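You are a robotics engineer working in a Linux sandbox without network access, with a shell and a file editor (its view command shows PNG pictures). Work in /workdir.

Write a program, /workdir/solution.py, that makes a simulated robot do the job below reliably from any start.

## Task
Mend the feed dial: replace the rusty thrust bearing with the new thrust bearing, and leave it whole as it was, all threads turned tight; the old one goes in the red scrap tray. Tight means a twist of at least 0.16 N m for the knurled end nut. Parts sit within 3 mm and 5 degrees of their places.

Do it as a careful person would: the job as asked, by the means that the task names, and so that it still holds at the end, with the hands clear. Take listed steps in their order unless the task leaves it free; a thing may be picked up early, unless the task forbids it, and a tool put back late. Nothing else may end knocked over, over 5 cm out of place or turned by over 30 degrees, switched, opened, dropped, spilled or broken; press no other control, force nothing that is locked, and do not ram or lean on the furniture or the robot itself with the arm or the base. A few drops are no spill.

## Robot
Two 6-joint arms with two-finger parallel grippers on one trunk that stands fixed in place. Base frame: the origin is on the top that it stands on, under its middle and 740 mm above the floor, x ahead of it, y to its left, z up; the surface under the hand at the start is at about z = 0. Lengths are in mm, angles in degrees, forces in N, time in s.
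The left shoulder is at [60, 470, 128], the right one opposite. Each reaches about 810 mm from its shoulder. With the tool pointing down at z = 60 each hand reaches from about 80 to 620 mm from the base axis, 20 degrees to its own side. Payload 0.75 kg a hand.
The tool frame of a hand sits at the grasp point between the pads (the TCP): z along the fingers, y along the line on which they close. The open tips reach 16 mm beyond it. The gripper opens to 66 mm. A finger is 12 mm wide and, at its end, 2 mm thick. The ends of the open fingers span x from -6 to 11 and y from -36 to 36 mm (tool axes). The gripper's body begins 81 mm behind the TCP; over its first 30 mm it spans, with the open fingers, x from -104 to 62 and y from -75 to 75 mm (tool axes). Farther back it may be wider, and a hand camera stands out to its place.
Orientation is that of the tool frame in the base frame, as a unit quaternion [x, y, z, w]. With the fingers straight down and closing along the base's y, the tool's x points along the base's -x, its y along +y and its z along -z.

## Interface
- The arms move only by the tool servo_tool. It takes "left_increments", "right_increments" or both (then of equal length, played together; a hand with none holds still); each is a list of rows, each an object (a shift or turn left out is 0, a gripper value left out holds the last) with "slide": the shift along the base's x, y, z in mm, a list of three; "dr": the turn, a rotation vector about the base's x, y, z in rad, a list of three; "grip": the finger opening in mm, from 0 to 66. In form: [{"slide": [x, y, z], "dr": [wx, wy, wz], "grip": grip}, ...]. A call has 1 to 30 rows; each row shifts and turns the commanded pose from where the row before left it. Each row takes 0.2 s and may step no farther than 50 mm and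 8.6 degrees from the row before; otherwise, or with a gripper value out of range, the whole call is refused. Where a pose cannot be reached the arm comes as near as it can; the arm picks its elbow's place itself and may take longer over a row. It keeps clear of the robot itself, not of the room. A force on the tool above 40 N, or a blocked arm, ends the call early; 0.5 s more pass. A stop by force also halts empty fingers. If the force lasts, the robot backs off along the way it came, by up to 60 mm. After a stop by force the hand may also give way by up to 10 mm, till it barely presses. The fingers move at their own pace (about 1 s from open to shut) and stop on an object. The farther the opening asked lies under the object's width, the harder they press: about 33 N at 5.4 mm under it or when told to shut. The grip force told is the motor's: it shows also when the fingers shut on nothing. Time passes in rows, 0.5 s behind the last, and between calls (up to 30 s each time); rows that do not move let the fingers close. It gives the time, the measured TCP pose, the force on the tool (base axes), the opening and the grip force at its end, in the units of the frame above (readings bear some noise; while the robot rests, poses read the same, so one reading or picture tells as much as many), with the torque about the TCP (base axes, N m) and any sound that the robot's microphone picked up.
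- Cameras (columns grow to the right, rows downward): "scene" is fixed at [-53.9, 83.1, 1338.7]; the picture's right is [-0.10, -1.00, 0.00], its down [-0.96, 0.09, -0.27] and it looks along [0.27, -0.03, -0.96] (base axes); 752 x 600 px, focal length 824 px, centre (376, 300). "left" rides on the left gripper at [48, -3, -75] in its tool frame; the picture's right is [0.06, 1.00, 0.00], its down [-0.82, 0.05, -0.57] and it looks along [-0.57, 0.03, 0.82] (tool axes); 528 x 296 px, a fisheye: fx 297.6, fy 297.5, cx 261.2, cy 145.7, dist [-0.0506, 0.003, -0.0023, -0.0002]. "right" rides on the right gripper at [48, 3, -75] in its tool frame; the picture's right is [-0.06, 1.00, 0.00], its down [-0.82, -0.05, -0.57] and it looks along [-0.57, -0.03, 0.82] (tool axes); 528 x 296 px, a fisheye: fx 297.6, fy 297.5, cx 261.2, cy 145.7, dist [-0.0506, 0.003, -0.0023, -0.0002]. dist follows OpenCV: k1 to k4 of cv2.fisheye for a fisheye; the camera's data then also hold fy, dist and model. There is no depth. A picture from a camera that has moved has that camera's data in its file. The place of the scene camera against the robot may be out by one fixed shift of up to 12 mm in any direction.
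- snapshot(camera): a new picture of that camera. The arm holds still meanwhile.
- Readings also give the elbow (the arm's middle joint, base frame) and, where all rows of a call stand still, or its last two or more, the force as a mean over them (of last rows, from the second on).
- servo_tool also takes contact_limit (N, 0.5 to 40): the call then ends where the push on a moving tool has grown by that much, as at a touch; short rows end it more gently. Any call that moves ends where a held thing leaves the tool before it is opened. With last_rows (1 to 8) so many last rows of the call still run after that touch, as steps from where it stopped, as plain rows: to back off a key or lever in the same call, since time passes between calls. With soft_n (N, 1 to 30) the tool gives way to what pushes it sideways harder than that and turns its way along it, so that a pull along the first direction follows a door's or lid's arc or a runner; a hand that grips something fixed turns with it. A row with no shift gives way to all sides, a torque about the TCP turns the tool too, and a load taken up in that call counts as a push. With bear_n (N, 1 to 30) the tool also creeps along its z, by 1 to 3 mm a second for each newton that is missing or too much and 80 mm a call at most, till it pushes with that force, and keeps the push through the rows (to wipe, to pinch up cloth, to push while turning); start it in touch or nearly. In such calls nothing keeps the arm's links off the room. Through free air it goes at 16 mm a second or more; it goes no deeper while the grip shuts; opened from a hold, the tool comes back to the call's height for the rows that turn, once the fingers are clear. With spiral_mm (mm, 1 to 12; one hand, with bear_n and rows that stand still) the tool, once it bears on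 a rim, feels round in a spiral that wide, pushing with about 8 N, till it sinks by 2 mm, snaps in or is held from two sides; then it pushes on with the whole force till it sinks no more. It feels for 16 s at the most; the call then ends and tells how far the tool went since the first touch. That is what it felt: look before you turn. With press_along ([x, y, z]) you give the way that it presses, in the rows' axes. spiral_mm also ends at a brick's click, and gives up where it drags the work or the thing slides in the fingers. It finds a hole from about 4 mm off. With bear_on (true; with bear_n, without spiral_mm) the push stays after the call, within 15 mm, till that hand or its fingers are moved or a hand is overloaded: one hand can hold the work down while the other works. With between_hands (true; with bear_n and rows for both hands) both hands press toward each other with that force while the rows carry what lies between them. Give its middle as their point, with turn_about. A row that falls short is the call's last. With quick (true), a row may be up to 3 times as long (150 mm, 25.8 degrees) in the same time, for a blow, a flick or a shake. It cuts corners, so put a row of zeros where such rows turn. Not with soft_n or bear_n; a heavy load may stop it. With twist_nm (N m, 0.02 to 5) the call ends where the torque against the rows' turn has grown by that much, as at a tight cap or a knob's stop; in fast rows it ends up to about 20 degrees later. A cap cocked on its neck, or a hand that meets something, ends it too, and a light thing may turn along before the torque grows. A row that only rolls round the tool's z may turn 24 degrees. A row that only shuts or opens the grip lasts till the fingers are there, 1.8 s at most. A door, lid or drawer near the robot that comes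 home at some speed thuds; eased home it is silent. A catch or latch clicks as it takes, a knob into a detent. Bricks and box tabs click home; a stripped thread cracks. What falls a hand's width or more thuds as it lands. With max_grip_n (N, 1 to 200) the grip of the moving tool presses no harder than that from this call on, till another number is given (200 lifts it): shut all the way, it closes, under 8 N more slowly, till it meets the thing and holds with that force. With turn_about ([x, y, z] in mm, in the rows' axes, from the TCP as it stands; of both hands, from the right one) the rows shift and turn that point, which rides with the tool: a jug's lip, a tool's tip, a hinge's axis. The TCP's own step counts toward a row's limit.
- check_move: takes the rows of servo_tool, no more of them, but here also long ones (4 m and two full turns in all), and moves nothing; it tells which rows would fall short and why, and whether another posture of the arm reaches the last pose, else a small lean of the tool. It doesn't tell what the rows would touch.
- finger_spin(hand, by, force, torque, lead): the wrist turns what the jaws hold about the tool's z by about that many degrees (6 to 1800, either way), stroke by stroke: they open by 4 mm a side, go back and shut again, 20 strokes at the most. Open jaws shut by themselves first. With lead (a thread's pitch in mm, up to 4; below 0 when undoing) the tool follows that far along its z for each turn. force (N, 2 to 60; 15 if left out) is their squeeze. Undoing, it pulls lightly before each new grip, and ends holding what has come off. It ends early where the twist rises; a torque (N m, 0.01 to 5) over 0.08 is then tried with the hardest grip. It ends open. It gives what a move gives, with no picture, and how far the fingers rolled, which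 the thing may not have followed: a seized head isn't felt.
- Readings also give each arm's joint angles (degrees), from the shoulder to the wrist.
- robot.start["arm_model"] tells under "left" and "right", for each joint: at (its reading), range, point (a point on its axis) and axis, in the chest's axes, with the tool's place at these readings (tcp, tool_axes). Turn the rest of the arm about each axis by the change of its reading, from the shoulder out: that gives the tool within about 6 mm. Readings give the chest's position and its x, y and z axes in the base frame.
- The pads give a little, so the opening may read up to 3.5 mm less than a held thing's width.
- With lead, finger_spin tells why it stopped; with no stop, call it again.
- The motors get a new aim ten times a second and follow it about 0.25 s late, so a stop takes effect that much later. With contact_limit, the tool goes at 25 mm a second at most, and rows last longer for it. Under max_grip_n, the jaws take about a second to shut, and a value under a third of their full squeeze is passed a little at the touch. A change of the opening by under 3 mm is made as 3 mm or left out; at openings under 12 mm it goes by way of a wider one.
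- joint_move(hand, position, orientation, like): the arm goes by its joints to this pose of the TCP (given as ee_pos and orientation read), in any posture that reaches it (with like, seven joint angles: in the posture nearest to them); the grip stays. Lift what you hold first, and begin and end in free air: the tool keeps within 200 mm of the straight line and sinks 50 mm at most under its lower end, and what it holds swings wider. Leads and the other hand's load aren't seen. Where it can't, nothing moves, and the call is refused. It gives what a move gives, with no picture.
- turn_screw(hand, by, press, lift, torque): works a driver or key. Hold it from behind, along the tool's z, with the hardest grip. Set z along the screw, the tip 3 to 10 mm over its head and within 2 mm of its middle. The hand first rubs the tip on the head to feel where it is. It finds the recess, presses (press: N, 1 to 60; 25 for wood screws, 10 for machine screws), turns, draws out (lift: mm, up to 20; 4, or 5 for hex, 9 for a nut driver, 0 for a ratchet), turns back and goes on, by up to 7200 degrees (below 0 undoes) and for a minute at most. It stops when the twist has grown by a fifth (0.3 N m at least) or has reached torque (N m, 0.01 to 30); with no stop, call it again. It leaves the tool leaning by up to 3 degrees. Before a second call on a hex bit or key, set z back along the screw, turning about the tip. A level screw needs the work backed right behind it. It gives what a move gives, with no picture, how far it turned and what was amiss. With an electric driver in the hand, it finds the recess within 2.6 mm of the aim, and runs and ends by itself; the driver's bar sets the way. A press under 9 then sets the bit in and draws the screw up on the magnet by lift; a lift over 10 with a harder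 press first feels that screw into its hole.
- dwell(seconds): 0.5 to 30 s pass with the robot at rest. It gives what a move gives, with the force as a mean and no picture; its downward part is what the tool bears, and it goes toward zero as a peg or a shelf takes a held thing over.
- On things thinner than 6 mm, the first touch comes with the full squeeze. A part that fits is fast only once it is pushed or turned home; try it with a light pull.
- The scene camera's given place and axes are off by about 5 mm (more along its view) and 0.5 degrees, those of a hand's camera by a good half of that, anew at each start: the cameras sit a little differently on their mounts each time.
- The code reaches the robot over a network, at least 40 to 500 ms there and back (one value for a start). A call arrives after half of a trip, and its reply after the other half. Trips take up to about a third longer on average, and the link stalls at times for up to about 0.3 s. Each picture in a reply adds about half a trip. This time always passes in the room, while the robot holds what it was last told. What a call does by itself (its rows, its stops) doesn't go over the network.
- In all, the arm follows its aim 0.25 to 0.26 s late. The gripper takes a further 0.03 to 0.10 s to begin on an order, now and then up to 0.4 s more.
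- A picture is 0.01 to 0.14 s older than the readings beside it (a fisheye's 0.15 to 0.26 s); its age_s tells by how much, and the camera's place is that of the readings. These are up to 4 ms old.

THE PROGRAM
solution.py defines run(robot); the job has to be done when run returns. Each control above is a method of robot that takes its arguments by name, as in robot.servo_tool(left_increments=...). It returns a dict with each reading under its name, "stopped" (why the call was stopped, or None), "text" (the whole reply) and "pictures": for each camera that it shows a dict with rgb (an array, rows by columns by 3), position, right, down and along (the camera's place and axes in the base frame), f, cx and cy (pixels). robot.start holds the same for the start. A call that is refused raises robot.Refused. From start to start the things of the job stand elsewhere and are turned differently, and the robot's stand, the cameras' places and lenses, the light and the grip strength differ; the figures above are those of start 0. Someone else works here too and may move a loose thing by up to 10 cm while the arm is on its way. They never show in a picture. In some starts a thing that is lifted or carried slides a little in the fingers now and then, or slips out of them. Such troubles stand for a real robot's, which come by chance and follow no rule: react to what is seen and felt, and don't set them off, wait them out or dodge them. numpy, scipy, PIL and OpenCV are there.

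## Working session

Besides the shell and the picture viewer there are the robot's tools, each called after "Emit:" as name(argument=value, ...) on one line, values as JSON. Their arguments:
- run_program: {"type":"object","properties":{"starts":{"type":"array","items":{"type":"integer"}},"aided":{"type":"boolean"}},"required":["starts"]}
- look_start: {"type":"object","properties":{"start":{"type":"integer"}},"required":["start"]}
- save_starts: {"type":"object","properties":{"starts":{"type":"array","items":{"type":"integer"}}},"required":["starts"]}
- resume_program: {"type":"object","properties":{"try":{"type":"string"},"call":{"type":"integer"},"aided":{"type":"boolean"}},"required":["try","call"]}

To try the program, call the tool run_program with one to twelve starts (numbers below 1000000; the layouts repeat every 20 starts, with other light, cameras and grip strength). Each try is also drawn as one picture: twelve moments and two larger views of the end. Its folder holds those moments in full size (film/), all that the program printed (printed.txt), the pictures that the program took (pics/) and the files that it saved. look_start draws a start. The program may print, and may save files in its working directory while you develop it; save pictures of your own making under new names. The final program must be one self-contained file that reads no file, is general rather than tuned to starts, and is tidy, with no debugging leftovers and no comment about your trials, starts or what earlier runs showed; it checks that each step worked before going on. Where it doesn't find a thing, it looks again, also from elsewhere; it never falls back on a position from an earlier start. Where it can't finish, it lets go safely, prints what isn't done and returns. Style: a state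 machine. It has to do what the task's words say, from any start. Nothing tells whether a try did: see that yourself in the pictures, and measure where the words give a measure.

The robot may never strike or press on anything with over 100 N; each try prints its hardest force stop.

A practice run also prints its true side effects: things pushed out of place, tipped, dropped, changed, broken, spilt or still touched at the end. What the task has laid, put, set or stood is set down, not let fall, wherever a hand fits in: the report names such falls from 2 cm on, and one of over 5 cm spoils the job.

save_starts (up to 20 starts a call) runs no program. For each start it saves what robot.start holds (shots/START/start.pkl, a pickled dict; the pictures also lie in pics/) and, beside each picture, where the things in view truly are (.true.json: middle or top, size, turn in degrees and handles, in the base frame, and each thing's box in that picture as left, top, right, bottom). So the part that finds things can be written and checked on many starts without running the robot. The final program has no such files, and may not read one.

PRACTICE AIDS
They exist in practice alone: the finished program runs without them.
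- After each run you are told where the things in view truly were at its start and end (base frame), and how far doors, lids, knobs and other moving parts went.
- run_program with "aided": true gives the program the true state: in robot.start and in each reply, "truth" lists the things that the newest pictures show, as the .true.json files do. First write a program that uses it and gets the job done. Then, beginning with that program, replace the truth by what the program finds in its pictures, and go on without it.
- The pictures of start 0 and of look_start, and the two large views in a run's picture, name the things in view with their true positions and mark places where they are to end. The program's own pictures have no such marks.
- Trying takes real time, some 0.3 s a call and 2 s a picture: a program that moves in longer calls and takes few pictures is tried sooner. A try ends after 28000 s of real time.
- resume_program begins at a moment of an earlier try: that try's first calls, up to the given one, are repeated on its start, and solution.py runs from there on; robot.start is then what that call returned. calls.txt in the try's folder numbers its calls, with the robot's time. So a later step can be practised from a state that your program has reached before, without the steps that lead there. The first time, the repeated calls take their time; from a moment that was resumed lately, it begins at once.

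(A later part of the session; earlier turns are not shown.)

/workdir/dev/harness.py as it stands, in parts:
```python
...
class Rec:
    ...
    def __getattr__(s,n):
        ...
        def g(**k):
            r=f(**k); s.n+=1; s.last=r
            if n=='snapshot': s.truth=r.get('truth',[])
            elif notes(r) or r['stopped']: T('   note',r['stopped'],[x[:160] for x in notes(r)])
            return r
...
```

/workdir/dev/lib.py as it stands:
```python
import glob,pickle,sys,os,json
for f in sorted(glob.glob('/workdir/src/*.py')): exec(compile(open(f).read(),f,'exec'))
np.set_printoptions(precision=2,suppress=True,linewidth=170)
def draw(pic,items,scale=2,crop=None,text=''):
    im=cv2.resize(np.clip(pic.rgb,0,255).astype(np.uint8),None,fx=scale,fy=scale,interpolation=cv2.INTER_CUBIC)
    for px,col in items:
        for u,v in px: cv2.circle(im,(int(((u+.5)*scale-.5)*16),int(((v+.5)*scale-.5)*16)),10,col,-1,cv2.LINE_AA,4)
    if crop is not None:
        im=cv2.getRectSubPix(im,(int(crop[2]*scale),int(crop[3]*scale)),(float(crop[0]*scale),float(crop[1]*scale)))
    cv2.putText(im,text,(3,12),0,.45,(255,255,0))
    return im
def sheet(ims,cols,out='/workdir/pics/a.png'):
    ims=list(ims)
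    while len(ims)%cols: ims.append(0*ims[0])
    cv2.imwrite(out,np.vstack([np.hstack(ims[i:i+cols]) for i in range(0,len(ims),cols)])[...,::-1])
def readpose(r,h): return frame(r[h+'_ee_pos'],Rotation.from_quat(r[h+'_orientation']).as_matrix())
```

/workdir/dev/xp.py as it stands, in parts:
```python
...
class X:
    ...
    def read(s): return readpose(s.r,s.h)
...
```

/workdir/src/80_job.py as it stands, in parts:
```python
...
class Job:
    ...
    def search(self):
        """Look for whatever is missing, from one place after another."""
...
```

Emit:
run_program(starts=[4,1], aided=true)

```text
start 4: the program crashed; ended at 31 s after 14 calls; force stops 0; side effects: none; picture: runs/013_start4/film.png
truly, at the start (base frame, mm): new thrust bearing middle [109.0, 45.0, 6.0], turned 63.0 degrees; graduated drum middle [320.0, -80.0, 93.0], turned -90.0 degrees; black lock ring middle [320.0, -80.0, 110.0], turned -90.0 degrees; ball crank middle [320.0, -86.0, 143.0], turned -90.0 degrees; knurled end nut middle [320.0, -80.0, 144.0], turned -90.0 degrees; rusty thrust bearing middle [320.0, -80.0, 76.0], turned -90.0 degrees; red scrap tray top [341.0, 100.0, 4.0], turned 80.0 degrees; green countersink middle [259.0, 453.0, 30.0], turned -90.0 degrees; yellow center drill middle [261.0, 509.0, 30.0], turned -90.0 degrees; bronze reducing sleeve middle [388.0, 453.0, 30.0], turned -90.0 degrees; red bar stop middle [259.0, 397.0, 30.0], turned -90.0 degrees; bronze reducing sleeve middle [388.0, 509.0, 30.0], turned -90.0 degrees; bronze reducing sleeve middle [388.0, 397.0, 30.0], turned -90.0 degrees; tooling board middle [305.0, 425.0, 15.0], turned -90.0 degrees; blue twist drill middle [250.0, 341.0, 30.0], turned -90.0 degrees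; bronze reducing sleeve middle [388.0, 341.0, 30.0], turned -90.0 degrees
truly, at the end (base frame, mm): new thrust bearing middle [109.0, 45.0, 6.0], turned 63.0 degrees; graduated drum middle [320.0, -80.0, 93.0], turned -90.0 degrees; black lock ring middle [320.0, -80.0, 110.0], turned -90.0 degrees; ball crank middle [320.0, -86.0, 143.0], turned -90.0 degrees; knurled end nut middle [320.0, -80.0, 144.0], turned -90.0 degrees; rusty thrust bearing middle [320.0, -80.0, 76.0], turned -90.0 degrees; red scrap tray top [341.0, 100.0, 4.0], turned 80.0 degrees; feed dial leaflet middle [598.0, -126.0, 133.0], turned -89.0 degrees; green countersink middle [259.0, 453.0, 30.0], turned -90.0 degrees; red bar stop middle [259.0, 397.0, 30.0], turned -90.0 degrees; yellow center drill middle [261.0, 509.0, 30.0], turned -90.0 degrees; blue twist drill middle [250.0, 341.0, 30.0], turned -90.0 degrees; red scrap tray middle [341.0, 100.0, 13.0], turned -100.0 degrees; tooling board middle [305.0, 425.0, 15.0], turned -90.0 degrees; bronze reducing sleeve middle [388.0, 453.0, 30.0], turned -90.0 degrees; bronze reducing sleeve middle [388.0, 397.0, 30.0], turned -90.0 degrees
Traceback (most recent call last):
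  File "solution.py", line 4, in run
    harness.go(robot)
    ~~~~~~~~~~^^^^^^^
  File "/workdir/dev/harness.py", line 67, in go
    t=time.process_time(); job.run(state); print('calls',R.n,'clock',R.last['clock'],'cpu %.0f'%(time.process_time()-t))
                           ~~~~~~~^^^^^^^
  File "/workdir/src/80_job.py", line 36, in run
    state = self.enter(state)
  File "/workdir/dev/harness.py", line 53, in e
    T('====',state.name,job.part and job.part.name,'t',R.last['clock'])
                                                       ~~~~~~^^^^^^^^^
KeyError: 'clock'

start 1: the program crashed; ended at 27 s after 14 calls; force stops 0; side effects: none; picture: runs/013_start1/film.png
truly, at the start (base frame, mm): new thrust bearing middle [191.0, -11.0, 6.0], turned 87.0 degrees; graduated drum middle [370.0, -30.0, 93.0], turned -90.0 degrees; black lock ring middle [370.0, -30.0, 110.0], turned -90.0 degrees; ball crank middle [370.0, -36.0, 143.0], turned -90.0 degrees; knurled end nut middle [370.0, -30.0, 144.0], turned -90.0 degrees; red scrap tray top [359.0, 223.0, 4.0], turned 84.0 degrees; red scrap tray middle [359.0, 223.0, 13.0], turned -96.0 degrees; blue twist drill middle [300.0, 391.0, 30.0], turned -90.0 degrees; bronze reducing sleeve middle [438.0, 391.0, 30.0], turned -90.0 degrees; feed dial leaflet middle [588.0, -138.0, 133.0], turned -93.0 degrees; red bar stop middle [309.0, 447.0, 30.0], turned -90.0 degrees; bronze reducing sleeve middle [438.0, 447.0, 30.0], turned -90.0 degrees; tooling board middle [355.0, 475.0, 15.0], turned -90.0 degrees; green countersink middle [309.0, 503.0, 30.0], turned -90.0 degrees; bronze reducing sleeve middle [438.0, 503.0, 30.0], turned -90.0 degrees
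truly, at the end (base frame, mm): new thrust bearing middle [191.0, -11.0, 6.0], turned 87.0 degrees; graduated drum middle [370.0, -30.0, 93.0], turned -90.0 degrees; black lock ring middle [370.0, -30.0, 110.0], turned -90.0 degrees; ball crank middle [370.0, -36.0, 143.0], turned -90.0 degrees; knurled end nut middle [370.0, -30.0, 144.0], turned -90.0 degrees; red scrap tray top [359.0, 223.0, 4.0], turned 84.0 degrees; feed dial leaflet middle [588.0, -138.0, 133.0], turned -93.0 degrees; red bar stop middle [309.0, 447.0, 30.0], turned -90.0 degrees; blue twist drill middle [300.0, 391.0, 30.0], turned -90.0 degrees; green countersink middle [309.0, 503.0, 30.0], turned -90.0 degrees; yellow center drill middle [310.0, 559.0, 30.0], turned -90.0 degrees; tooling board middle [355.0, 475.0, 15.0], turned -90.0 degrees; bronze reducing sleeve middle [438.0, 447.0, 30.0], turned -90.0 degrees; bronze reducing sleeve middle [438.0, 391.0, 30.0], turned -90.0 degrees; bronze reducing sleeve middle [438.0, 503.0, 30.0], turned -90.0 degrees; red scrap tray middle [359.0, 223.0, 13.0], turned -96.0 degrees
Traceback (most recent call last):
  File "solution.py", line 4, in run
    harness.go(robot)
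    ~~~~~~~~~~^^^^^^^
  File "/workdir/dev/harness.py", line 67, in go
    t=time.process_time(); job.run(state); print('calls',R.n,'clock',R.last['clock'],'cpu %.0f'%(time.process_time()-t))
                           ~~~~~~~^^^^^^^
  File "/workdir/src/80_job.py", line 36, in run
    state = self.enter(state)
  File "/workdir/dev/harness.py", line 53, in e
    T('====',state.name,job.part and job.part.name,'t',R.last['clock'])
                                                       ~~~~~~^^^^^^^^^
KeyError: 'clock'
```

```bash
cd /workdir; python3 - <<'E'
p='dev/harness.py'; s=open(p).read()
s=s.replace("s.n+=1; s.last=r\n","s.n+=1; s.last={**s.last,**r}\n")
open(p,'w').write(s)
E
cat runs/013_start1/trace.txt; cat runs/013_start1/calls.txt | head -20 | cut -c1-150
```

```text
#0 ==== SURVEY None t 0.0
#1   l move travel 10 [-80.4 256.1   0.9] rz -40 -> [228.3 430.3 325.4] yaw -40 lean 0.8 F [6.0, -1.1, 5.4] tw -0.06 w 66.0 
#2   l move travel 1 [ 2.7 -0.6 -5.4] rz 0 -> [229.3 431.5 319.6] yaw -40 lean 0.4 F [4.9, -0.8, 7.2] tw 0.08 w 66.0 
#3   r move travel 13 [ -46.8 -339.7    1.3] rz 40 -> [ 227.5 -431.5  328.3] yaw 40 lean 1.3 F [5.6, 1.7, 5.9] tw 0.06 w 66.0 
#4   r move travel 1 [ 3.5  1.8 -8.3] rz 0 -> [ 229.9 -430.6  320. ] yaw 40 lean 0.3 F [4.4, 1.1, 7.0] tw -0.06 w 66.0 
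#5    learn share 0.82 n 356 innov [-0.41 -1.8   0.62 -0.23  0.04  0.1 ]
#6   r move travel 14 [ 106.1  332.  -117.9] rz 25 -> [ 335.5 -102.   195.4] yaw 65 lean 1.6 F [-8.4, -11.0, -4.3] tw -0.00 w 66.0 
#7   r move travel 1 [-2.6  0.4 25. ] rz 1 -> [335.7 -98.7 208.2] yaw 66 lean 0.4 F [3.4, 4.5, -2.9] tw 0.03 w 66.0 
#8    learn share 0.79 n 492 innov [ 3.66  3.88  7.63  2.06 -1.39 -1.62]
#8    learn share 0.78 n 129 innov [ 0.11  0.27 -0.04 -0.05  0.08  0.28]
#8    on dial crank True z 116.1 yaw 0.4 ([370.0, -36.0, 143.0], -90.0, 0)
#9   r move travel 11 [-43.9  75.1  -6.2] rz -67 -> [286.1 -27.1 209.2] yaw 0 lean 2.5 F [-8.4, -16.5, -8.4] tw -0.05 w 66.0 
#10   r move travel 1 [ 3.9 -4.5  9.7] rz -0 -> [292.6 -29.3 209.1] yaw -0 lean 0.5 F [10.4, 18.5, 6.2] tw 0.03 w 66.0 
#11    learn share 0.74 n 547 innov [-1.59 -2.08 -1.49  0.01  0.43 -0.27]
#11    learn share 0.75 n 111 innov [ 0.74 -0.54 -0.9   0.01  0.02 -0.28]
#11    on dial crank True z 115.5 yaw 0.1 ([370.0, -36.0, 143.0], -90.0, 0)
#12   r move travel 20 [120.9 -46.  -10.5] rz 136 -> [410.9 -77.4 209. ] yaw 135 lean 4.3 F [-6.5, -7.5, -1.4] tw -0.01 w 66.0 
#13   r move travel 1 [-1.2 -0.4 11.5] rz -0 -> [412.7 -76.  208.4] yaw 135 lean 0.7 F [15.2, 16.8, 6.3] tw -0.05 w 66.0 
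#14    learn share 0.66 n 500 innov [-0.36  1.63 -3.09  0.13  0.32 -0.05]
#14    learn share 0.84 n 127 innov [-0.05  0.58 -0.99 -0.31 -0.1   0.2 ]
#14    on dial crank True z 115.0 yaw 0.3 ([370.0, -36.0, 143.0], -90.0, 0)
#14    calibrated right dial [365.59 -32.8   -0.01] mount 0.98 ([370.0, -30.0, 144.0], -90.0, 0)
1 2.7 s servo_tool
2 3.5 s servo_tool
3 6.6 s servo_tool
4 7.4 s servo_tool
5 7.5 s snapshot
6 15.8 s servo_tool
7 16.5 s servo_tool
8 16.6 s snapshot
9 20.1 s servo_tool
10 20.9 s servo_tool
11 20.9 s snapshot
12 25.8 s servo_tool
13 26.5 s servo_tool
14 26.6 s snapshot
```

Emit:
run_program(starts=[4], aided=true)

```text
start 4: the program ran to its end; ended at 947 s after 582 calls; force stops 0; side effects: none; picture: runs/014_start4/film.png
truly, at the start (base frame, mm): new thrust bearing middle [109.0, 45.0, 6.0], turned 63.0 degrees; graduated drum middle [320.0, -80.0, 93.0], turned -90.0 degrees; black lock ring middle [320.0, -80.0, 110.0], turned -90.0 degrees; ball crank middle [320.0, -86.0, 143.0], turned -90.0 degrees; knurled end nut middle [320.0, -80.0, 144.0], turned -90.0 degrees; rusty thrust bearing middle [320.0, -80.0, 76.0], turned -90.0 degrees; red scrap tray top [341.0, 100.0, 4.0], turned 80.0 degrees; green countersink middle [259.0, 453.0, 30.0], turned -90.0 degrees; yellow center drill middle [261.0, 509.0, 30.0], turned -90.0 degrees; bronze reducing sleeve middle [388.0, 453.0, 30.0], turned -90.0 degrees; red bar stop middle [259.0, 397.0, 30.0], turned -90.0 degrees; bronze reducing sleeve middle [388.0, 509.0, 30.0], turned -90.0 degrees; bronze reducing sleeve middle [388.0, 397.0, 30.0], turned -90.0 degrees; tooling board middle [305.0, 425.0, 15.0], turned -90.0 degrees; blue twist drill middle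 [250.0, 341.0, 30.0], turned -90.0 degrees; bronze reducing sleeve middle [388.0, 341.0, 30.0], turned -90.0 degrees
truly, at the end (base frame, mm): graduated drum middle [320.0, -80.0, 93.0], turned -90.0 degrees; black lock ring middle [320.0, -80.0, 110.0], turned -91.0 degrees; ball crank middle [320.0, -86.0, 143.0], turned -90.0 degrees; knurled end nut middle [320.0, -80.0, 144.0], turned -52.0 degrees; rusty thrust bearing middle [338.0, 100.0, 10.0], turned 15.0 degrees; red scrap tray top [341.0, 100.0, 4.0], turned 80.0 degrees; blue twist drill middle [250.0, 341.0, 30.0], turned -90.0 degrees; tooling board middle [305.0, 425.0, 15.0], turned -90.0 degrees; bronze reducing sleeve middle [388.0, 453.0, 30.0], turned -90.0 degrees; bronze reducing sleeve middle [388.0, 397.0, 30.0], turned -90.0 degrees; bronze reducing sleeve middle [388.0, 341.0, 30.0], turned -90.0 degrees
calls 582 clock 947.1 cpu 28
```

View /workdir/runs/014_start4/film.png

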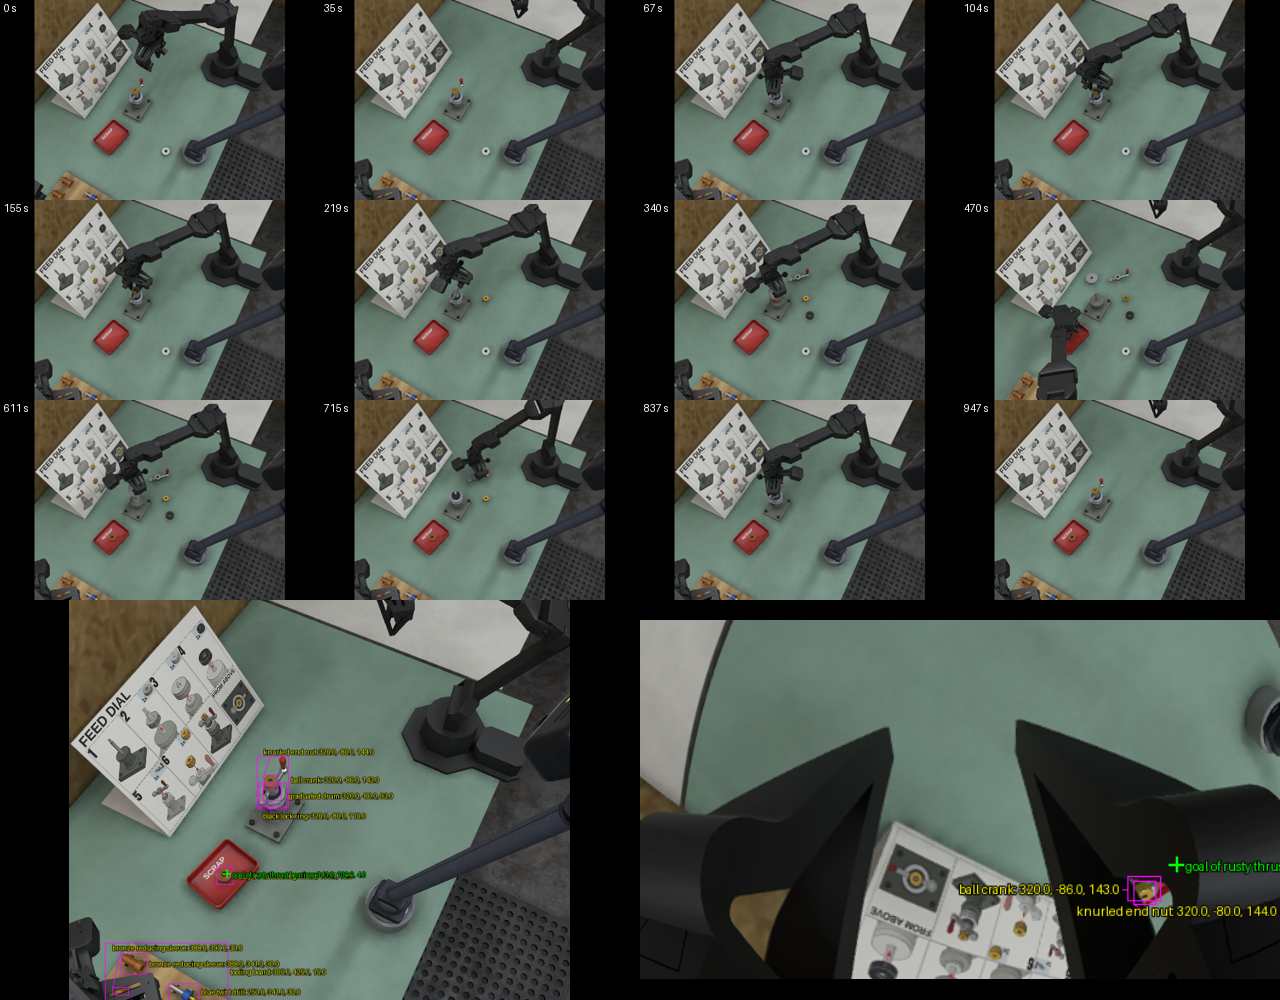

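```bash
cd /workdir; grep '====' runs/014_start4/trace.txt; grep -c POOR runs/014_start4/trace.txt; grep -n 'POOR\|note' runs/014_start4/trace.txt | cut -c1-220 | head; awk '/==== PUT_ON end nut/{f=1} f' runs/014_start4/trace.txt | cut -c1-190 | grep -v 'learn share'
```

```text
#0 ==== SURVEY None t 0.0
#14 ==== SEARCH None t 30.3
#17 ==== UNSCREW end nut t 36.2
#98 ==== PARK end nut t 191.8
#110 ==== PULL_OFF crank t 210.0
#132 ==== PARK crank t 243.1
#143 ==== PULL_OFF lock ring t 259.1
#164 ==== PARK lock ring t 291.1
#175 ==== PULL_OFF drum t 307.2
#199 ==== PARK drum t 345.0
#210 ==== PULL_OFF rusty bearing t 361.2
#235 ==== PARK rusty bearing t 400.2
#246 ==== PICK_UP rusty bearing t 415.7
#270 ==== SCRAP rusty bearing t 460.4
#282 ==== PICK_UP new bearing t 479.9
#299 ==== PUT_ON new bearing t 511.2
#336 ==== PICK_UP drum t 564.1
#348 ==== PUT_ON drum t 583.9
#389 ==== PICK_UP lock ring t 639.1
#402 ==== PUT_ON lock ring t 659.9
#434 ==== PICK_UP crank t 703.8
#446 ==== PUT_ON crank t 722.4
#476 ==== PICK_UP end nut t 762.6
#489 ==== PUT_ON end nut t 783.1
#512 ==== TIGHTEN None t 814.6
#580 ==== INSPECT None t 942.1
1
582:#492    POOR BASE 0.55 n 133 [ 0.68  0.21  0.15  0.01 -0.07  0.05]
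682:#577    note stopped in row 6 (right hand): the torque grew by the amount asked; the commanded pose is now the measured one ['stopped in row 6 (right hand): the torque grew by the amount asked; the commanded pose is 
#489 ==== PUT_ON end nut t 783.1
#490   r move travel 14 [ 56.  118.8 142.6] rz -56 -> [275.9 -50.4 197.9] yaw 60 lean 2.5 F [-6.1, -13.2, -7.4] tw -0.06 w 26.8 
#491   r move travel 1 [-3.8 -8.2 15.2] rz 0 -> [273.6 -54.4 204.3] yaw 60 lean 0.4 F [8.1, 16.6, 4.7] tw 0.05 w 26.8 
#492    load end nut in hand [ 0.42 -0.04 21.19] tilt [-0.56  0.03] at [273.23 -55.23 183.07] yaw -135.0 true ([281.0, -57.0, 192.0], -53.0, 0)
#492    POOR BASE 0.55 n 133 [ 0.68  0.21  0.15  0.01 -0.07  0.05]
#492    on dial crank True z 115.6 yaw 1.1 ([320.0, -86.0, 143.0], -90.0, 0)
#493   r move travel 5 [ 80.2 -44.9  -7.6] rz 0 -> [ 349.2 -101.8  204.4] yaw 60 lean 0.7 F [-8.9, -11.7, -6.8] tw 0.03 w 26.8 
#494   r move travel 1 [1.6 1.5 0.7] rz 0 -> [ 351.9 -100.6  205.2] yaw 60 lean 0.6 F [-9.4, -11.7, -6.9] tw -0.01 w 26.8 
#495    load end nut in hand [ 0.29 -0.04 21.35] tilt [-0.14  0.26] at [ 352.05 -100.53  184.  ] yaw -134.8 true ([359.0, -103.0, 194.0], -53.0, 1)
#495    on dial crank True z 115.8 yaw 0.7 ([320.0, -86.0, 143.0], -90.0, 0)
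#496   r move travel 3 [-42.8  20.1   7.3] rz -0 -> [311.6 -77.6 203.1] yaw 60 lean 0.4 F [9.8, 16.2, 4.2] tw 0.02 w 26.8 
#497   r move travel 1 [  1.7   0.2 -19.6] rz -0 -> [311.7 -79.7 182.2] yaw 60 lean 0.2 F [10.2, 15.6, 2.6] tw -0.00 w 26.8 
#498   r move settle 2 [  0.3   2.6 -13. ] rz 0 -> [310.7 -80.1 180.7] yaw 60 lean 0.2 F [-6.5, -10.1, -4.4] tw 0.04 w 26.8 
#499   r move settle 2 [2.1 3.1 1.6] rz -0 -> [311.8 -78.  181.8] yaw 60 lean 0.5 F [-7.1, -12.4, -3.8] tw 0.01 w 26.8 
#500   r move settle 2 [ 0.3 -0.1 -2. ] rz -0 -> [313.  -76.1 181.1] yaw 60 lean 0.6 F [-6.0, -10.2, -3.3] tw -0.01 w 26.8 
#501   r move settle 2 [-2.3 -4.2  6.6] rz 0 -> [313.5 -76.9 180.7] yaw 60 lean 0.4 F [8.4, 12.2, 1.4] tw 0.01 w 26.8 
#502   r move settle 2 [-1.1 -0.9 -1.2] rz 0 -> [312.  -79.1 176.9] yaw 60 lean 0.3 F [10.3, 16.0, 2.5] tw -0.01 w 26.8 
#503   r move settle 2 [1.  2.3 4.7] rz 0 -> [311.1 -77.5 179.7] yaw 60 lean 0.6 F [4.4, 7.1, -2.3] tw -0.01 w 26.8 
#504    load end nut in hand [ 0.45 -0.06 21.2 ] tilt [-0.47  0.35] at [310.74 -78.19 158.78] yaw -134.6 true ([318.0, -80.0, 168.0], -53.0, 1)
#505   r move settle 2 [-0.  -1.6 -8.1] rz -0 -> [311.5 -77.7 175.3] yaw 60 lean 0.5 F [8.5, 15.3, 2.3] tw 0.02 w 26.8 
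#506   r move settle 2 [ 0.5 -0.2 -1.6] rz 0 -> [311.6 -77.2 174.3] yaw 60 lean 0.6 F [8.9, 14.7, 2.9] tw 0.03 w 26.8 
#507   r move settle 2 [ 0.5 -0.7 -0.8] rz 0 -> [311.6 -77.8 172.8] yaw 60 lean 0.5 F [9.8, 15.5, 3.7] tw 0.03 w 26.8 
#508   r move settle 2 [ 0.5 -0.2  0.4] rz 0 -> [312.5 -78.5 171.5] yaw 60 lean 0.5 F [8.8, 15.2, 2.1] tw 0.03 w 26.8 
#509   r move settle 2 [0.2 1.  4. ] rz 0 -> [311.9 -79.2 173.3] yaw 60 lean 0.4 F [-0.6, 0.4, -5.7] tw 0.02 w 26.8 
#510   r move settle 2 [  0.7   1.7 -10.9] rz 0 -> [311.8 -78.6 173.8] yaw 60 lean 0.5 F [-1.2, -2.6, -0.1] tw 0.03 w 26.8 
#511   r move creep 3 [ -0.4  -0.6 -12.6] rz 0 -> [312.4 -77.8 163.4] yaw 60 lean 0.9 F [4.8, 8.5, 7.4] tw -0.00 w 26.6 
#512   r grip release 1 [0 0 0] rz 0 -> [312.8 -78.2 163. ] yaw 60 lean 0.9 F [0.4, 0.3, 3.2] tw 0.01 w 37.6 
#512 ==== TIGHTEN None t 814.6
#513   r grip take_nut 1 [0 0 0] rz 0 -> [312.6 -78.5 162.5] yaw 60 lean 1.0 F [1.3, 4.1, 3.0] tw 0.05 w 34.6 
#514   r roll take_nut 7 [0. 0. 0.] rz 147 -> [312.7 -81.2 163. ] yaw -153 lean 1.1 F [-2.5, -3.6, 0.6] tw 0.01 w 34.6 
#515    on dial end nut True z 142.2 yaw -134.7 ([320.0, -80.0, 151.0], -50.0, 0)
#516   r move settle 2 [-0.3  0.9 12.6] rz -0 -> [313.6 -78.8 165.9] yaw -153 lean 0.4 F [9.1, 14.5, 2.9] tw -0.04 w 34.6 
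#517   r move settle 2 [-2.4 -0.1 -0.7] rz -0 -> [312.2 -79.4 165.9] yaw -153 lean 0.3 F [5.4, 6.9, -1.9] tw -0.03 w 34.6 
#518   r move settle 2 [ 0.4  1.8 -0.5] rz -0 -> [311.  -78.7 166.3] yaw -153 lean 0.4 F [-0.1, -1.4, -2.7] tw 0.01 w 34.6 
#519   r move settle 2 [ 1.4 -0.  -0.7] rz -0 -> [312.5 -78.2 166.2] yaw -153 lean 0.4 F [5.1, 6.5, 1.2] tw -0.00 w 34.6 
#520   r grip take_nut 1 [0 0 0] rz 0 -> [313.9 -77.7 165.7] yaw -153 lean 0.5 F [5.3, 9.5, 3.0] tw 0.03 w 26.3 
#521   r roll tighten 20 [ 0.1  0.1 -1. ] rz -298 -> [312.4 -76.9 165. ] yaw -93 lean 1.7 F [-1.2, -1.8, -1.8] tw -0.04 w 26.3 {'twist_nm': 0.22}
#522   r grip take_nut 1 [0 0 0] rz 0 -> [311.8 -78.2 166.5] yaw -93 lean 1.2 F [-4.4, -7.2, -5.7] tw -0.06 w 35.3 
#523   r roll take_nut 13 [0. 0. 0.] rz 299 -> [312.4 -78.5 167.1] yaw -154 lean 0.8 F [0.6, -1.0, -0.5] tw 0.01 w 35.3 
#524    on dial end nut True z 141.4 yaw 0.0 ([320.0, -80.0, 150.0], 11.0, 0)
#525   r move settle 2 [  0.8   1.4 -10.7] rz -0 -> [312.7 -77.9 160. ] yaw -153 lean 0.5 F [-7.6, -12.0, -3.8] tw -0.02 w 35.3 
#526   r move settle 2 [-1.7 -0.8 14.3] rz -0 -> [312.6 -77.2 163.4] yaw -153 lean 0.3 F [0.9, 0.7, -6.5] tw -0.00 w 35.3 
#527   r move settle 2 [-1.  -1.6 -1.8] rz -0 -> [311.8 -77.3 163.8] yaw -153 lean 0.2 F [9.8, 15.2, 3.0] tw -0.01 w 35.3 
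#528   r move settle 2 [-0.3 -1.7  0.4] rz -0 -> [311.3 -77.9 164. ] yaw -153 lean 0.1 F [6.9, 9.8, -0.8] tw -0.02 w 35.3 
#529   r grip take_nut 1 [0 0 0] rz 0 -> [311.3 -78.9 164. ] yaw -153 lean 0.3 F [0.0, 1.6, -2.2] tw 0.02 w 26.4 
#530   r roll tighten 20 [ 0.1  0.1 -1. ] rz -299 -> [312.5 -79.5 163.1] yaw -93 lean 0.7 F [0.7, 0.2, -5.1] tw -0.05 w 26.4 {'twist_nm': 0.22}
#531   r grip take_nut 1 [0 0 0] rz 0 -> [310.6 -80.8 163.1] yaw -93 lean 0.1 F [-1.1, -1.3, -5.0] tw -0.05 w 35.4 
#532   r roll take_nut 13 [0. 0. 0.] rz 299 -> [309.9 -79.9 164.7] yaw -153 lean 0.2 F [-1.9, -3.7, -5.0] tw -0.02 w 35.4 
#533    on dial end nut True z 140.4 yaw 0.0 ([320.0, -80.0, 149.0], 71.0, 0)
#534   r move settle 2 [ 3.6  3.1 -9.2] rz -0 -> [312.7 -78.7 162.5] yaw -153 lean 0.2 F [-7.4, -11.2, -3.7] tw -0.01 w 35.4 
#535   r grip take_nut 1 [0 0 0] rz 0 -> [312.5 -78.3 162.5] yaw -153 lean 0.2 F [-4.6, -8.8, -0.8] tw -0.06 w 26.2 
#536   r roll tighten 20 [ 0.1  0.  -1. ] rz -299 -> [312.4 -78.1 161.3] yaw -92 lean 1.0 F [-9.0, -14.6, -0.2] tw -0.05 w 26.3 {'twist_nm': 0.22}
#537   r grip take_nut 1 [0 0 0] rz 0 -> [312.6 -77.8 160.4] yaw -93 lean 1.1 F [-7.1, -11.5, -2.8] tw -0.01 w 35.3 
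#538   r roll take_nut 13 [0. 0. 0.] rz 299 -> [313.3 -77.1 160.3] yaw -153 lean 0.3 F [0.2, 0.1, 2.5] tw -0.01 w 35.3 
#539    on dial end nut True z 139.6 yaw -0.0 ([320.0, -80.0, 148.0], 132.0, 0)
#540   r move settle 2 [-2.6 -3.6  9.8] rz 0 -> [312.4 -78.9 161.7] yaw -153 lean 0.3 F [10.0, 14.5, 1.5] tw -0.03 w 35.3 
#541   r grip take_nut 1 [0 0 0] rz 0 -> [312.2 -78.7 161.6] yaw -153 lean 0.3 F [9.0, 14.3, 1.6] tw -0.02 w 26.2 
#542   r roll tighten 20 [ 0.1  0.1 -1. ] rz -299 -> [312.1 -78.9 160.8] yaw -92 lean 1.5 F [-0.9, -1.8, -5.8] tw -0.01 w 26.3 {'twist_nm': 0.22}
#543   r grip take_nut 1 [0 0 0] rz 0 -> [311.  -80.8 160.9] yaw -93 lean 1.0 F [-1.8, -3.7, -5.8] tw -0.03 w 35.3 
#544   r roll take_nut 13 [0. 0. 0.] rz 298 -> [311.1 -81.5 162.6] yaw -154 lean 0.2 F [-0.5, -1.0, -2.6] tw -0.02 w 35.3 
#545    on dial end nut True z 138.7 yaw -0.0 ([320.0, -80.0, 147.0], -167.0, 0)
#546   r move settle 2 [ 2.   4.7 -8.9] rz -0 -> [312.3 -78.5 158. ] yaw -153 lean 0.2 F [-6.7, -11.3, -3.5] tw -0.00 w 35.3 
#547   r move settle 2 [-1.4 -0.3 13.7] rz -0 -> [312.4 -76.9 163.9] yaw -153 lean 0.4 F [-0.5, -2.8, -5.2] tw -0.03 w 35.3 
#548   r move settle 2 [ 0.1 -2.4 -4.5] rz -0 -> [312.2 -76.7 161.7] yaw -154 lean 0.3 F [8.5, 13.2, 2.5] tw 0.03 w 35.3 
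#549   r move settle 2 [ 0.5 -1.6 -0. ] rz 0 -> [312.  -78.4 159.5] yaw -154 lean 0.2 F [8.8, 13.8, 2.0] tw -0.02 w 35.3 
#550   r move settle 2 [0.4 0.8 4.4] rz 0 -> [311.7 -79.3 160.5] yaw -154 lean 0.5 F [1.7, 3.9, -5.0] tw -0.00 w 35.3 
#551   r move settle 2 [0.2 2.1 1. ] rz 0 -> [311.2 -77.5 161.4] yaw -153 lean 0.3 F [3.4, 6.9, -2.2] tw 0.06 w 35.3 
#552   r grip take_nut 1 [0 0 0] rz 0 -> [313.  -78.4 161.5] yaw -154 lean 0.3 F [7.7, 12.5, 0.3] tw 0.03 w 26.3 
#553   r roll tighten 20 [ 0.1  0.1 -1. ] rz -298 -> [312.3 -77.8 160.9] yaw -93 lean 1.0 F [-4.0, -9.0, -11.2] tw -0.03 w 26.3 {'twist_nm': 0.22}
#554   r grip take_nut 1 [0 0 0] rz 0 -> [312.5 -78.  161.4] yaw -93 lean 0.9 F [4.1, 4.1, -2.7] tw -0.01 w 35.3 
#555   r roll take_nut 13 [0. 0. 0.] rz 299 -> [312.8 -78.3 164. ] yaw -154 lean 1.0 F [-1.0, -2.4, -2.8] tw -0.02 w 35.3 
#556    on dial end nut True z 137.8 yaw 0.0 ([320.0, -80.0, 146.0], -106.0, 0)
#557   r move settle 2 [ -1.   -0.4 -13.4] rz 0 -> [312.5 -79.4 159.4] yaw -153 lean 0.1 F [-4.6, -8.2, -0.6] tw 0.01 w 35.3 
#558   r move settle 2 [-0.5  0.9  1.2] rz -0 -> [311.9 -79.6 160.5] yaw -153 lean 0.3 F [-7.7, -10.7, -4.7] tw 0.01 w 35.3 
#559   r move settle 2 [0.6 1.9 0.4] rz -0 -> [313.3 -77.4 160.6] yaw -153 lean 0.1 F [-7.3, -11.6, -4.4] tw -0.03 w 35.3 
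#560   r move settle 2 [-2.5 -3.1  8.2] rz -0 -> [311.4 -78.5 158.9] yaw -154 lean 0.3 F [9.5, 14.5, 2.6] tw -0.02 w 35.3 
#561   r move settle 2 [1.2 0.7 4.1] rz 0 -> [310.6 -78.2 160. ] yaw -153 lean 0.2 F [1.8, 3.6, -4.1] tw 0.02 w 35.3 
#562   r move settle 2 [ 1.1 -0.1  0.7] rz 0 -> [312.  -77.5 163.3] yaw -153 lean 0.2 F [-1.7, -1.3, -6.5] tw -0.01 w 35.3 
#563   r grip take_nut 1 [0 0 0] rz 0 -> [312.7 -78.4 163.3] yaw -153 lean 0.2 F [2.3, 5.0, -0.8] tw 0.04 w 26.3 
#564   r roll tighten 20 [ 0.1  0.1 -1. ] rz -298 -> [312.2 -78.1 162.8] yaw -93 lean 1.3 F [-0.8, -1.3, -4.1] tw -0.05 w 26.3 {'twist_nm': 0.22}
#565   r grip take_nut 1 [0 0 0] rz 0 -> [312.1 -78.3 162.9] yaw -93 lean 1.2 F [-0.9, -0.6, -4.4] tw -0.04 w 35.3 
#566   r roll take_nut 13 [0. 0. 0.] rz 299 -> [310.3 -78.9 164. ] yaw -153 lean 0.6 F [2.3, 4.5, -0.4] tw -0.02 w 35.3 
#567    on dial end nut True z 137.1 yaw -0.0 ([320.0, -80.0, 145.0], -47.0, 0)
#568   r move settle 2 [  2.8   1.3 -14.3] rz 0 -> [313.1 -79.2 157.5] yaw -153 lean 0.5 F [-5.4, -9.5, -2.3] tw 0.04 w 35.3 
#569   r move settle 2 [-2.1  0.1  2. ] rz 0 -> [311.8 -78.1 158.4] yaw -153 lean 0.3 F [-5.5, -8.2, -2.8] tw -0.01 w 35.3 
#570   r grip take_nut 1 [0 0 0] rz 0 -> [312.  -78.3 158.4] yaw -153 lean 0.4 F [-3.0, -5.7, -0.6] tw 0.03 w 26.3 
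#571   r roll tighten 20 [ 0.1  0.  -1. ] rz -299 -> [312.3 -78.2 157.6] yaw -92 lean 0.7 F [-2.0, -2.8, 0.6] tw -0.02 w 26.3 {'twist_nm': 0.22}
#572   r grip take_nut 1 [0 0 0] rz 0 -> [312.1 -78.2 156.6] yaw -92 lean 0.7 F [-7.6, -11.5, -4.6] tw -0.04 w 35.3 
#573   r roll take_nut 13 [0. 0. 0.] rz 298 -> [313.  -77.2 158. ] yaw -154 lean 0.1 F [-7.2, -10.9, -3.3] tw 0.02 w 35.3 
#574    on dial end nut True z 136.5 yaw -0.0 ([320.0, -80.0, 144.0], 14.0, 0)
#575   r move settle 2 [-2.2 -2.4  8.9] rz 0 -> [312.1 -78.5 158. ] yaw -153 lean 0.2 F [10.0, 14.4, 3.0] tw 0.06 w 35.3 
#576   r grip take_nut 1 [0 0 0] rz 0 -> [312.2 -78.7 158. ] yaw -153 lean 0.2 F [9.9, 13.9, 3.0] tw -0.01 w 26.3 
#577    note stopped in row 6 (right hand): the torque grew by the amount asked; the commanded pose is now the measured one ['stopped in row 6 (right hand): the torque grew by the amount ask
#577   r roll tighten 20 [ 0.1  0.1 -1. ] rz -298 -> [314.  -80.3 157.7] yaw 140 lean 0.6 F [0.2, -0.2, 0.8] tw 0.32 w 26.4 {'twist_nm': 0.22}
#578   r grip tighten 1 [0 0 0] rz 0 -> [312.9 -79.4 157.9] yaw 142 lean 0.7 F [-1.7, -3.6, -1.7] tw 0.02 w 35.3 
#579   r move creep 4 [-0.1 -0.3 21.7] rz -0 -> [312.2 -79.4 171.9] yaw 142 lean 0.3 F [-1.3, -1.5, -6.1] tw -0.00 w 35.3 
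#580   r move creep 3 [ 0.7 -0.1 11. ] rz -0 -> [313.4 -78.  183.6] yaw 142 lean 0.7 F [-1.2, -3.3, -6.0] tw 0.01 w 35.3 
#580 ==== INSPECT None t 942.1
#581   r move travel 15 [ -81.2 -362.   136. ] rz -103 -> [ 230.1 -427.   329.9] yaw 40 lean 2.0 F [2.8, 1.4, -1.6] tw -0.01 w 35.3 
#582   r move travel 1 [ -0.   -3.  -12.5] rz 0 -> [ 230.3 -430.5  321. ] yaw 40 lean 0.2 F [5.6, 2.8, 7.2] tw 0.08 w 35.3 
```

```bash
cd /workdir; cat > dev/sum.py <<'E'
import sys,glob,re
for f in sorted(glob.glob(f'/workdir/runs/{sys.argv[1]}_start*/trace.txt')):
    L=open(f).read().split('\n'); print('##',f.split('/')[-2],'poor',sum('POOR' in l for l in L), ' '.join(l.split()[0]+':'+l.split()[2][:4]+'.'+l.split()[3][:3] for l in L if '====' in l) if len(sys.argv)>2 else '')
    for i,l in enumerate(L):
        if '!!!!' in l or 'note' in l and 'torque grew' not in l: print('  ',l[:170])
    print('   tw',[re.search(r'tw (\S+)',L[i+1]).group(1) for i,l in enumerate(L) if 'torque grew' in l])
E
```

```text
(no output)
```

Emit:
run_program(starts=[0,9,10,15,17,18], aided=true)

```text
start 0: the program ran to its end; ended at 846 s after 644 calls; force stops 0; side effects: none; picture: runs/015_start0/film.png
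truly, at the start (base frame, mm): new thrust bearing middle [262.0, -99.0, 6.0], turned 177.0 degrees; graduated drum middle [370.0, -30.0, 93.0], turned -90.0 degrees; black lock ring middle [370.0, -30.0, 110.0], turned -90.0 degrees; ball crank middle [370.0, -36.0, 143.0], turned -90.0 degrees; knurled end nut middle [370.0, -30.0, 144.0], turned -90.0 degrees; red scrap tray top [402.0, 232.0, 4.0], turned 7.0 degrees; red scrap tray middle [402.0, 232.0, 13.0], turned -173.0 degrees; feed dial leaflet middle [568.0, -98.0, 133.0], turned -103.0 degrees; blue twist drill middle [300.0, 391.0, 30.0], turned -90.0 degrees; bronze reducing sleeve middle [438.0, 391.0, 30.0], turned -90.0 degrees
truly, at the end (base frame, mm): new thrust bearing middle [370.0, -30.0, 76.0], turned 143.0 degrees; graduated drum middle [370.0, -30.0, 93.0], turned -90.0 degrees; black lock ring middle [370.0, -30.0, 110.0], turned -89.0 degrees; ball crank middle [368.0, -36.0, 143.0], turned -107.0 degrees; knurled end nut middle [370.0, -30.0, 144.0], turned -84.0 degrees; rusty thrust bearing middle [407.0, 233.0, 10.0], turned -105.0 degrees; red scrap tray top [402.0, 232.0, 4.0], turned 7.0 degrees; red bar stop middle [309.0, 447.0, 30.0], turned -90.0 degrees; blue twist drill middle [300.0, 391.0, 30.0], turned -90.0 degrees; yellow center drill middle [311.0, 559.0, 30.0], turned -90.0 degrees; tooling board middle [355.0, 475.0, 15.0], turned -90.0 degrees; bronze reducing sleeve middle [438.0, 447.0, 30.0], turned -90.0 degrees; bronze reducing sleeve middle [438.0, 391.0, 30.0], turned -90.0 degrees; bronze reducing sleeve middle [438.0, 559.0, 30.0], turned -90.0 degrees; red scrap tray middle [402.0, 232.0, 13.0], turned -173.0 degrees
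SURVEY: the right arm was stopped on its way
PUT_ON: the new bearing does not go down the spindle
PUT_ON: the right arm was stopped on its way
calls 644 clock 845.5 cpu 32

start 9: the program ran to its end; ended at 243 s after 156 calls; force stops 0; side effects: none; picture: runs/015_start9/film.png
truly, at the start (base frame, mm): new thrust bearing middle [298.0, -83.0, 6.0], turned 66.0 degrees; graduated drum middle [370.0, -30.0, 93.0], turned -90.0 degrees; black lock ring middle [370.0, -30.0, 110.0], turned -90.0 degrees; ball crank middle [370.0, -36.0, 143.0], turned -90.0 degrees; knurled end nut middle [370.0, -30.0, 144.0], turned -90.0 degrees; red scrap tray top [149.0, 41.0, 4.0], turned -122.0 degrees; red scrap tray middle [149.0, 41.0, 13.0], turned 58.0 degrees; blue twist drill middle [300.0, 391.0, 30.0], turned -90.0 degrees; feed dial leaflet middle [582.0, -9.0, 133.0], turned -78.0 degrees; bronze reducing sleeve middle [438.0, 391.0, 30.0], turned -90.0 degrees; red bar stop middle [309.0, 447.0, 30.0], turned -90.0 degrees
truly, at the end (base frame, mm): new thrust bearing middle [298.0, -83.0, 6.0], turned 66.0 degrees; graduated drum middle [370.0, -30.0, 93.0], turned -90.0 degrees; ball crank middle [370.0, -36.0, 143.0], turned -90.0 degrees; knurled end nut middle [452.0, 30.0, 13.0], turned -73.0 degrees; red scrap tray top [149.0, 41.0, 4.0], turned -122.0 degrees; feed dial leaflet middle [582.0, -9.0, 133.0], turned -78.0 degrees; red scrap tray middle [149.0, 41.0, 13.0], turned 58.0 degrees; red bar stop middle [309.0, 447.0, 30.0], turned -90.0 degrees; blue twist drill middle [300.0, 391.0, 30.0], turned -90.0 degrees; green countersink middle [309.0, 503.0, 30.0], turned -90.0 degrees; yellow center drill middle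 [311.0, 559.0, 30.0], turned -90.0 degrees; tooling board middle [355.0, 475.0, 15.0], turned -90.0 degrees; bronze reducing sleeve middle [438.0, 447.0, 30.0], turned -90.0 degrees; bronze reducing sleeve middle [438.0, 391.0, 30.0], turned -90.0 degrees; bronze reducing sleeve middle [438.0, 503.0, 30.0], turned -90.0 degrees; bronze reducing sleeve middle [438.0, 559.0, 30.0], turned -90.0 degrees
UNSCREW: the fingers did not close on the nut
UNSCREW: the end nut is not seen on the spindle
UNSCREW: the end nut is not seen on the spindle
UNSCREW: the end nut is not seen on the spindle
UNSCREW: the end nut is not seen on the spindle
UNSCREW: the end nut is not seen on the spindle
UNSCREW: the end nut is not seen on the spindle
UNSCREW: the end nut is not seen on the spindle
Not done
calls 156 clock 243.3 cpu 11

start 10: the program ran to its end; ended at 289 s after 158 calls; force stops 0; side effects: none; picture: runs/015_start10/film.png
truly, at the start (base frame, mm): new thrust bearing middle [202.0, 66.0, 6.0], turned 152.0 degrees; graduated drum middle [320.0, -30.0, 93.0], turned -90.0 degrees; black lock ring middle [320.0, -30.0, 110.0], turned -90.0 degrees; ball crank middle [320.0, -36.0, 143.0], turned -90.0 degrees; knurled end nut middle [320.0, -30.0, 144.0], turned -90.0 degrees; red scrap tray top [391.0, 215.0, 4.0], turned 98.0 degrees; red scrap tray middle [391.0, 215.0, 13.0], turned -82.0 degrees; feed dial leaflet middle [509.0, -136.0, 133.0], turned -81.0 degrees; blue twist drill middle [250.0, 391.0, 30.0], turned -90.0 degrees; bronze reducing sleeve middle [388.0, 391.0, 30.0], turned -90.0 degrees; red bar stop middle [259.0, 447.0, 30.0], turned -90.0 degrees; bronze reducing sleeve middle [388.0, 447.0, 30.0], turned -90.0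 degrees; tooling board middle [305.0, 475.0, 15.0], turned -90.0 degrees; green countersink middle [259.0, 503.0, 30.0], turned -90.0 degrees; bronze reducing sleeve middle [388.0, 503.0, 30.0], turned -90.0 degrees
truly, at the end (base frame, mm): 
UNSCREW: the fingers did not close on the nut
UNSCREW: the end nut is not seen on the spindle
UNSCREW: the end nut is not seen on the spindle
UNSCREW: the end nut is not seen on the spindle
UNSCREW: the end nut is not seen on the spindle
UNSCREW: the end nut is not seen on the spindle
UNSCREW: the end nut is not seen on the spindle
UNSCREW: the end nut is not seen on the spindle
Not done
calls 158 clock 288.9 cpu 11

start 15: the program ran to its end; ended at 342 s after 234 calls; force stops 0; side effects: none; picture: runs/015_start15/film.png
truly, at the start (base frame, mm): new thrust bearing middle [269.0, 108.0, 6.0], turned 29.0 degrees; graduated drum middle [320.0, 20.0, 93.0], turned -90.0 degrees; black lock ring middle [320.0, 20.0, 110.0], turned -90.0 degrees; ball crank middle [320.0, 14.0, 143.0], turned -90.0 degrees; knurled end nut middle [320.0, 20.0, 144.0], turned -90.0 degrees; red scrap tray top [395.0, 181.0, 4.0], turned 69.0 degrees; red scrap tray middle [395.0, 181.0, 13.0], turned -111.0 degrees; blue twist drill middle [250.0, 441.0, 30.0], turned -90.0 degrees; feed dial leaflet middle [585.0, -29.0, 133.0], turned -89.0 degrees; bronze reducing sleeve middle [388.0, 441.0, 30.0], turned -90.0 degrees; red bar stop middle [259.0, 497.0, 30.0], turned -90.0 degrees; bronze reducing sleeve middle [388.0, 497.0, 30.0], turned -90.0 degrees; tooling board middle [305.0, 525.0, 15.0], turned -90.0 degrees
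truly, at the end (base frame, mm): new thrust bearing middle [269.0, 108.0, 6.0], turned 29.0 degrees; graduated drum middle [320.0, 20.0, 93.0], turned -90.0 degrees; black lock ring middle [320.0, 20.0, 110.0], turned -90.0 degrees; ball crank middle [320.0, 14.0, 143.0], turned -90.0 degrees; knurled end nut middle [320.0, 20.0, 151.0], turned -101.0 degrees; red scrap tray top [395.0, 181.0, 4.0], turned 69.0 degrees; red scrap tray middle [395.0, 181.0, 13.0], turned -111.0 degrees; feed dial leaflet middle [585.0, -29.0, 133.0], turned -89.0 degrees; blue twist drill middle [250.0, 441.0, 30.0], turned -90.0 degrees; bronze reducing sleeve middle [388.0, 441.0, 30.0], turned -90.0 degrees; red bar stop middle [259.0, 497.0, 30.0], turned -90.0 degrees
UNSCREW: the fingers did not close on the end nut
UNSCREW: the fingers did not close on the end nut
UNSCREW: the fingers did not close on the nut
UNSCREW: the end nut is not seen on the spindle
UNSCREW: the end nut is not seen on the spindle
UNSCREW: the end nut is not seen on the spindle
UNSCREW: the end nut is not seen on the spindle
UNSCREW: the end nut is not seen on the spindle
Not done
calls 234 clock 342.0 cpu 12

start 17: the program ran to its end; ended at 825 s after 637 calls; force stops 0; side effects: none; picture: runs/015_start17/film.png
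truly, at the start (base frame, mm): new thrust bearing middle [463.0, -43.0, 6.0], turned -151.0 degrees; graduated drum middle [370.0, -130.0, 93.0], turned -90.0 degrees; black lock ring middle [370.0, -130.0, 110.0], turned -90.0 degrees; ball crank middle [370.0, -136.0, 143.0], turned -90.0 degrees; knurled end nut middle [370.0, -130.0, 144.0], turned -90.0 degrees; rusty thrust bearing middle [370.0, -130.0, 76.0], turned -90.0 degrees; red scrap tray top [442.0, 112.0, 4.0], turned 68.0 degrees; yellow center drill middle [310.0, 459.0, 30.0], turned -90.0 degrees; green countersink middle [309.0, 403.0, 30.0], turned -90.0 degrees; red bar stop middle [309.0, 347.0, 30.0], turned -90.0 degrees; bronze reducing sleeve middle [438.0, 459.0, 30.0], turned -90.0 degrees; bronze reducing sleeve middle [438.0, 403.0, 30.0], turned -90.0 degrees; tooling board middle [355.0, 375.0, 15.0], turned -90.0 degrees; bronze reducing sleeve middle [438.0, 347.0, 30.0], turned -90.0 degrees; blue twist drill middle [300.0, 291.0, 30.0], turned -90.0 degrees; bronze reducing sleeve middle [438.0, 291.0, 30.0], turned -90.0 degrees
truly, at the end (base frame, mm): graduated drum middle [370.0, -130.0, 93.0], turned -90.0 degrees; black lock ring middle [370.0, -130.0, 110.0], turned -90.0 degrees; ball crank middle [370.0, -136.0, 143.0], turned -90.0 degrees; knurled end nut middle [370.0, -130.0, 144.0], turned -2.0 degrees; rusty thrust bearing middle [438.0, 114.0, 10.0], turned -15.0 degrees; red scrap tray top [442.0, 112.0, 4.0], turned 68.0 degrees; green countersink middle [309.0, 403.0, 30.0], turned -90.0 degrees; yellow center drill middle [310.0, 459.0, 30.0], turned -90.0 degrees; red bar stop middle [309.0, 347.0, 30.0], turned -90.0 degrees; blue twist drill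 middle [300.0, 291.0, 30.0], turned -90.0 degrees; tooling board middle [355.0, 375.0, 15.0], turned -90.0 degrees; bronze reducing sleeve middle [438.0, 459.0, 30.0], turned -90.0 degrees; bronze reducing sleeve middle [438.0, 403.0, 30.0], turned -90.0 degrees; bronze reducing sleeve middle [438.0, 347.0, 30.0], turned -90.0 degrees; bronze reducing sleeve middle [438.0, 291.0, 30.0], turned -90.0 degrees
PUT_ON: the drum does not go down the spindle
calls 637 clock 824.5 cpu 26

start 18: the program ran to its end; ended at 937 s after 638 calls; force stops 0; side effects: none; picture: runs/015_start18/film.png
truly, at the start (base frame, mm): new thrust bearing middle [390.0, 81.0, 6.0], turned 93.0 degrees; graduated drum middle [370.0, -30.0, 93.0], turned -90.0 degrees; black lock ring middle [370.0, -30.0, 110.0], turned -90.0 degrees; ball crank middle [370.0, -36.0, 143.0], turned -90.0 degrees; knurled end nut middle [370.0, -30.0, 144.0], turned -90.0 degrees; red scrap tray top [269.0, 125.0, 4.0], turned 40.0 degrees; red scrap tray middle [269.0, 125.0, 13.0], turned -140.0 degrees; feed dial leaflet middle [587.0, -120.0, 133.0], turned -83.0 degrees; blue twist drill middle [300.0, 391.0, 30.0], turned -90.0 degrees; bronze reducing sleeve middle [438.0, 391.0, 30.0], turned -90.0 degrees; red bar stop middle [309.0, 447.0, 30.0], turned -90.0 degrees
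truly, at the end (base frame, mm): new thrust bearing middle [370.0, -30.0, 76.0], turned -76.0 degrees; graduated drum middle [370.0, -30.0, 93.0], turned -88.0 degrees; black lock ring middle [370.0, -30.0, 110.0], turned -90.0 degrees; ball crank middle [370.0, -36.0, 143.0], turned -89.0 degrees; knurled end nut middle [370.0, -30.0, 144.0], turned 23.0 degrees; rusty thrust bearing middle [261.0, 122.0, 10.0], turned -90.0 degrees; red scrap tray top [268.0, 125.0, 4.0], turned 40.0 degrees; red bar stop middle [309.0, 447.0, 30.0], turned -90.0 degrees; blue twist drill middle [300.0, 391.0, 30.0], turned -90.0 degrees; green countersink middle [309.0, 503.0, 30.0], turned -90.0 degrees; yellow center drill middle [311.0, 559.0, 30.0], turned -90.0 degrees; tooling board middle [355.0, 475.0, 15.0], turned -90.0 degrees; bronze reducing sleeve middle [438.0, 447.0, 30.0], turned -90.0 degrees; bronze reducing sleeve middle [438.0, 391.0, 30.0], turned -90.0 degrees; bronze reducing sleeve middle [438.0, 503.0, 30.0], turned -90.0 degrees; bronze reducing sleeve middle [438.0, 559.0, 30.0], turned -90.0 degrees
SURVEY: the right arm was stopped on its way
SURVEY: the right arm was stopped on its way
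SURVEY: the right arm was stopped on its way
PARK: the left arm was stopped on its way
calls 638 clock 937.4 cpu 52
```

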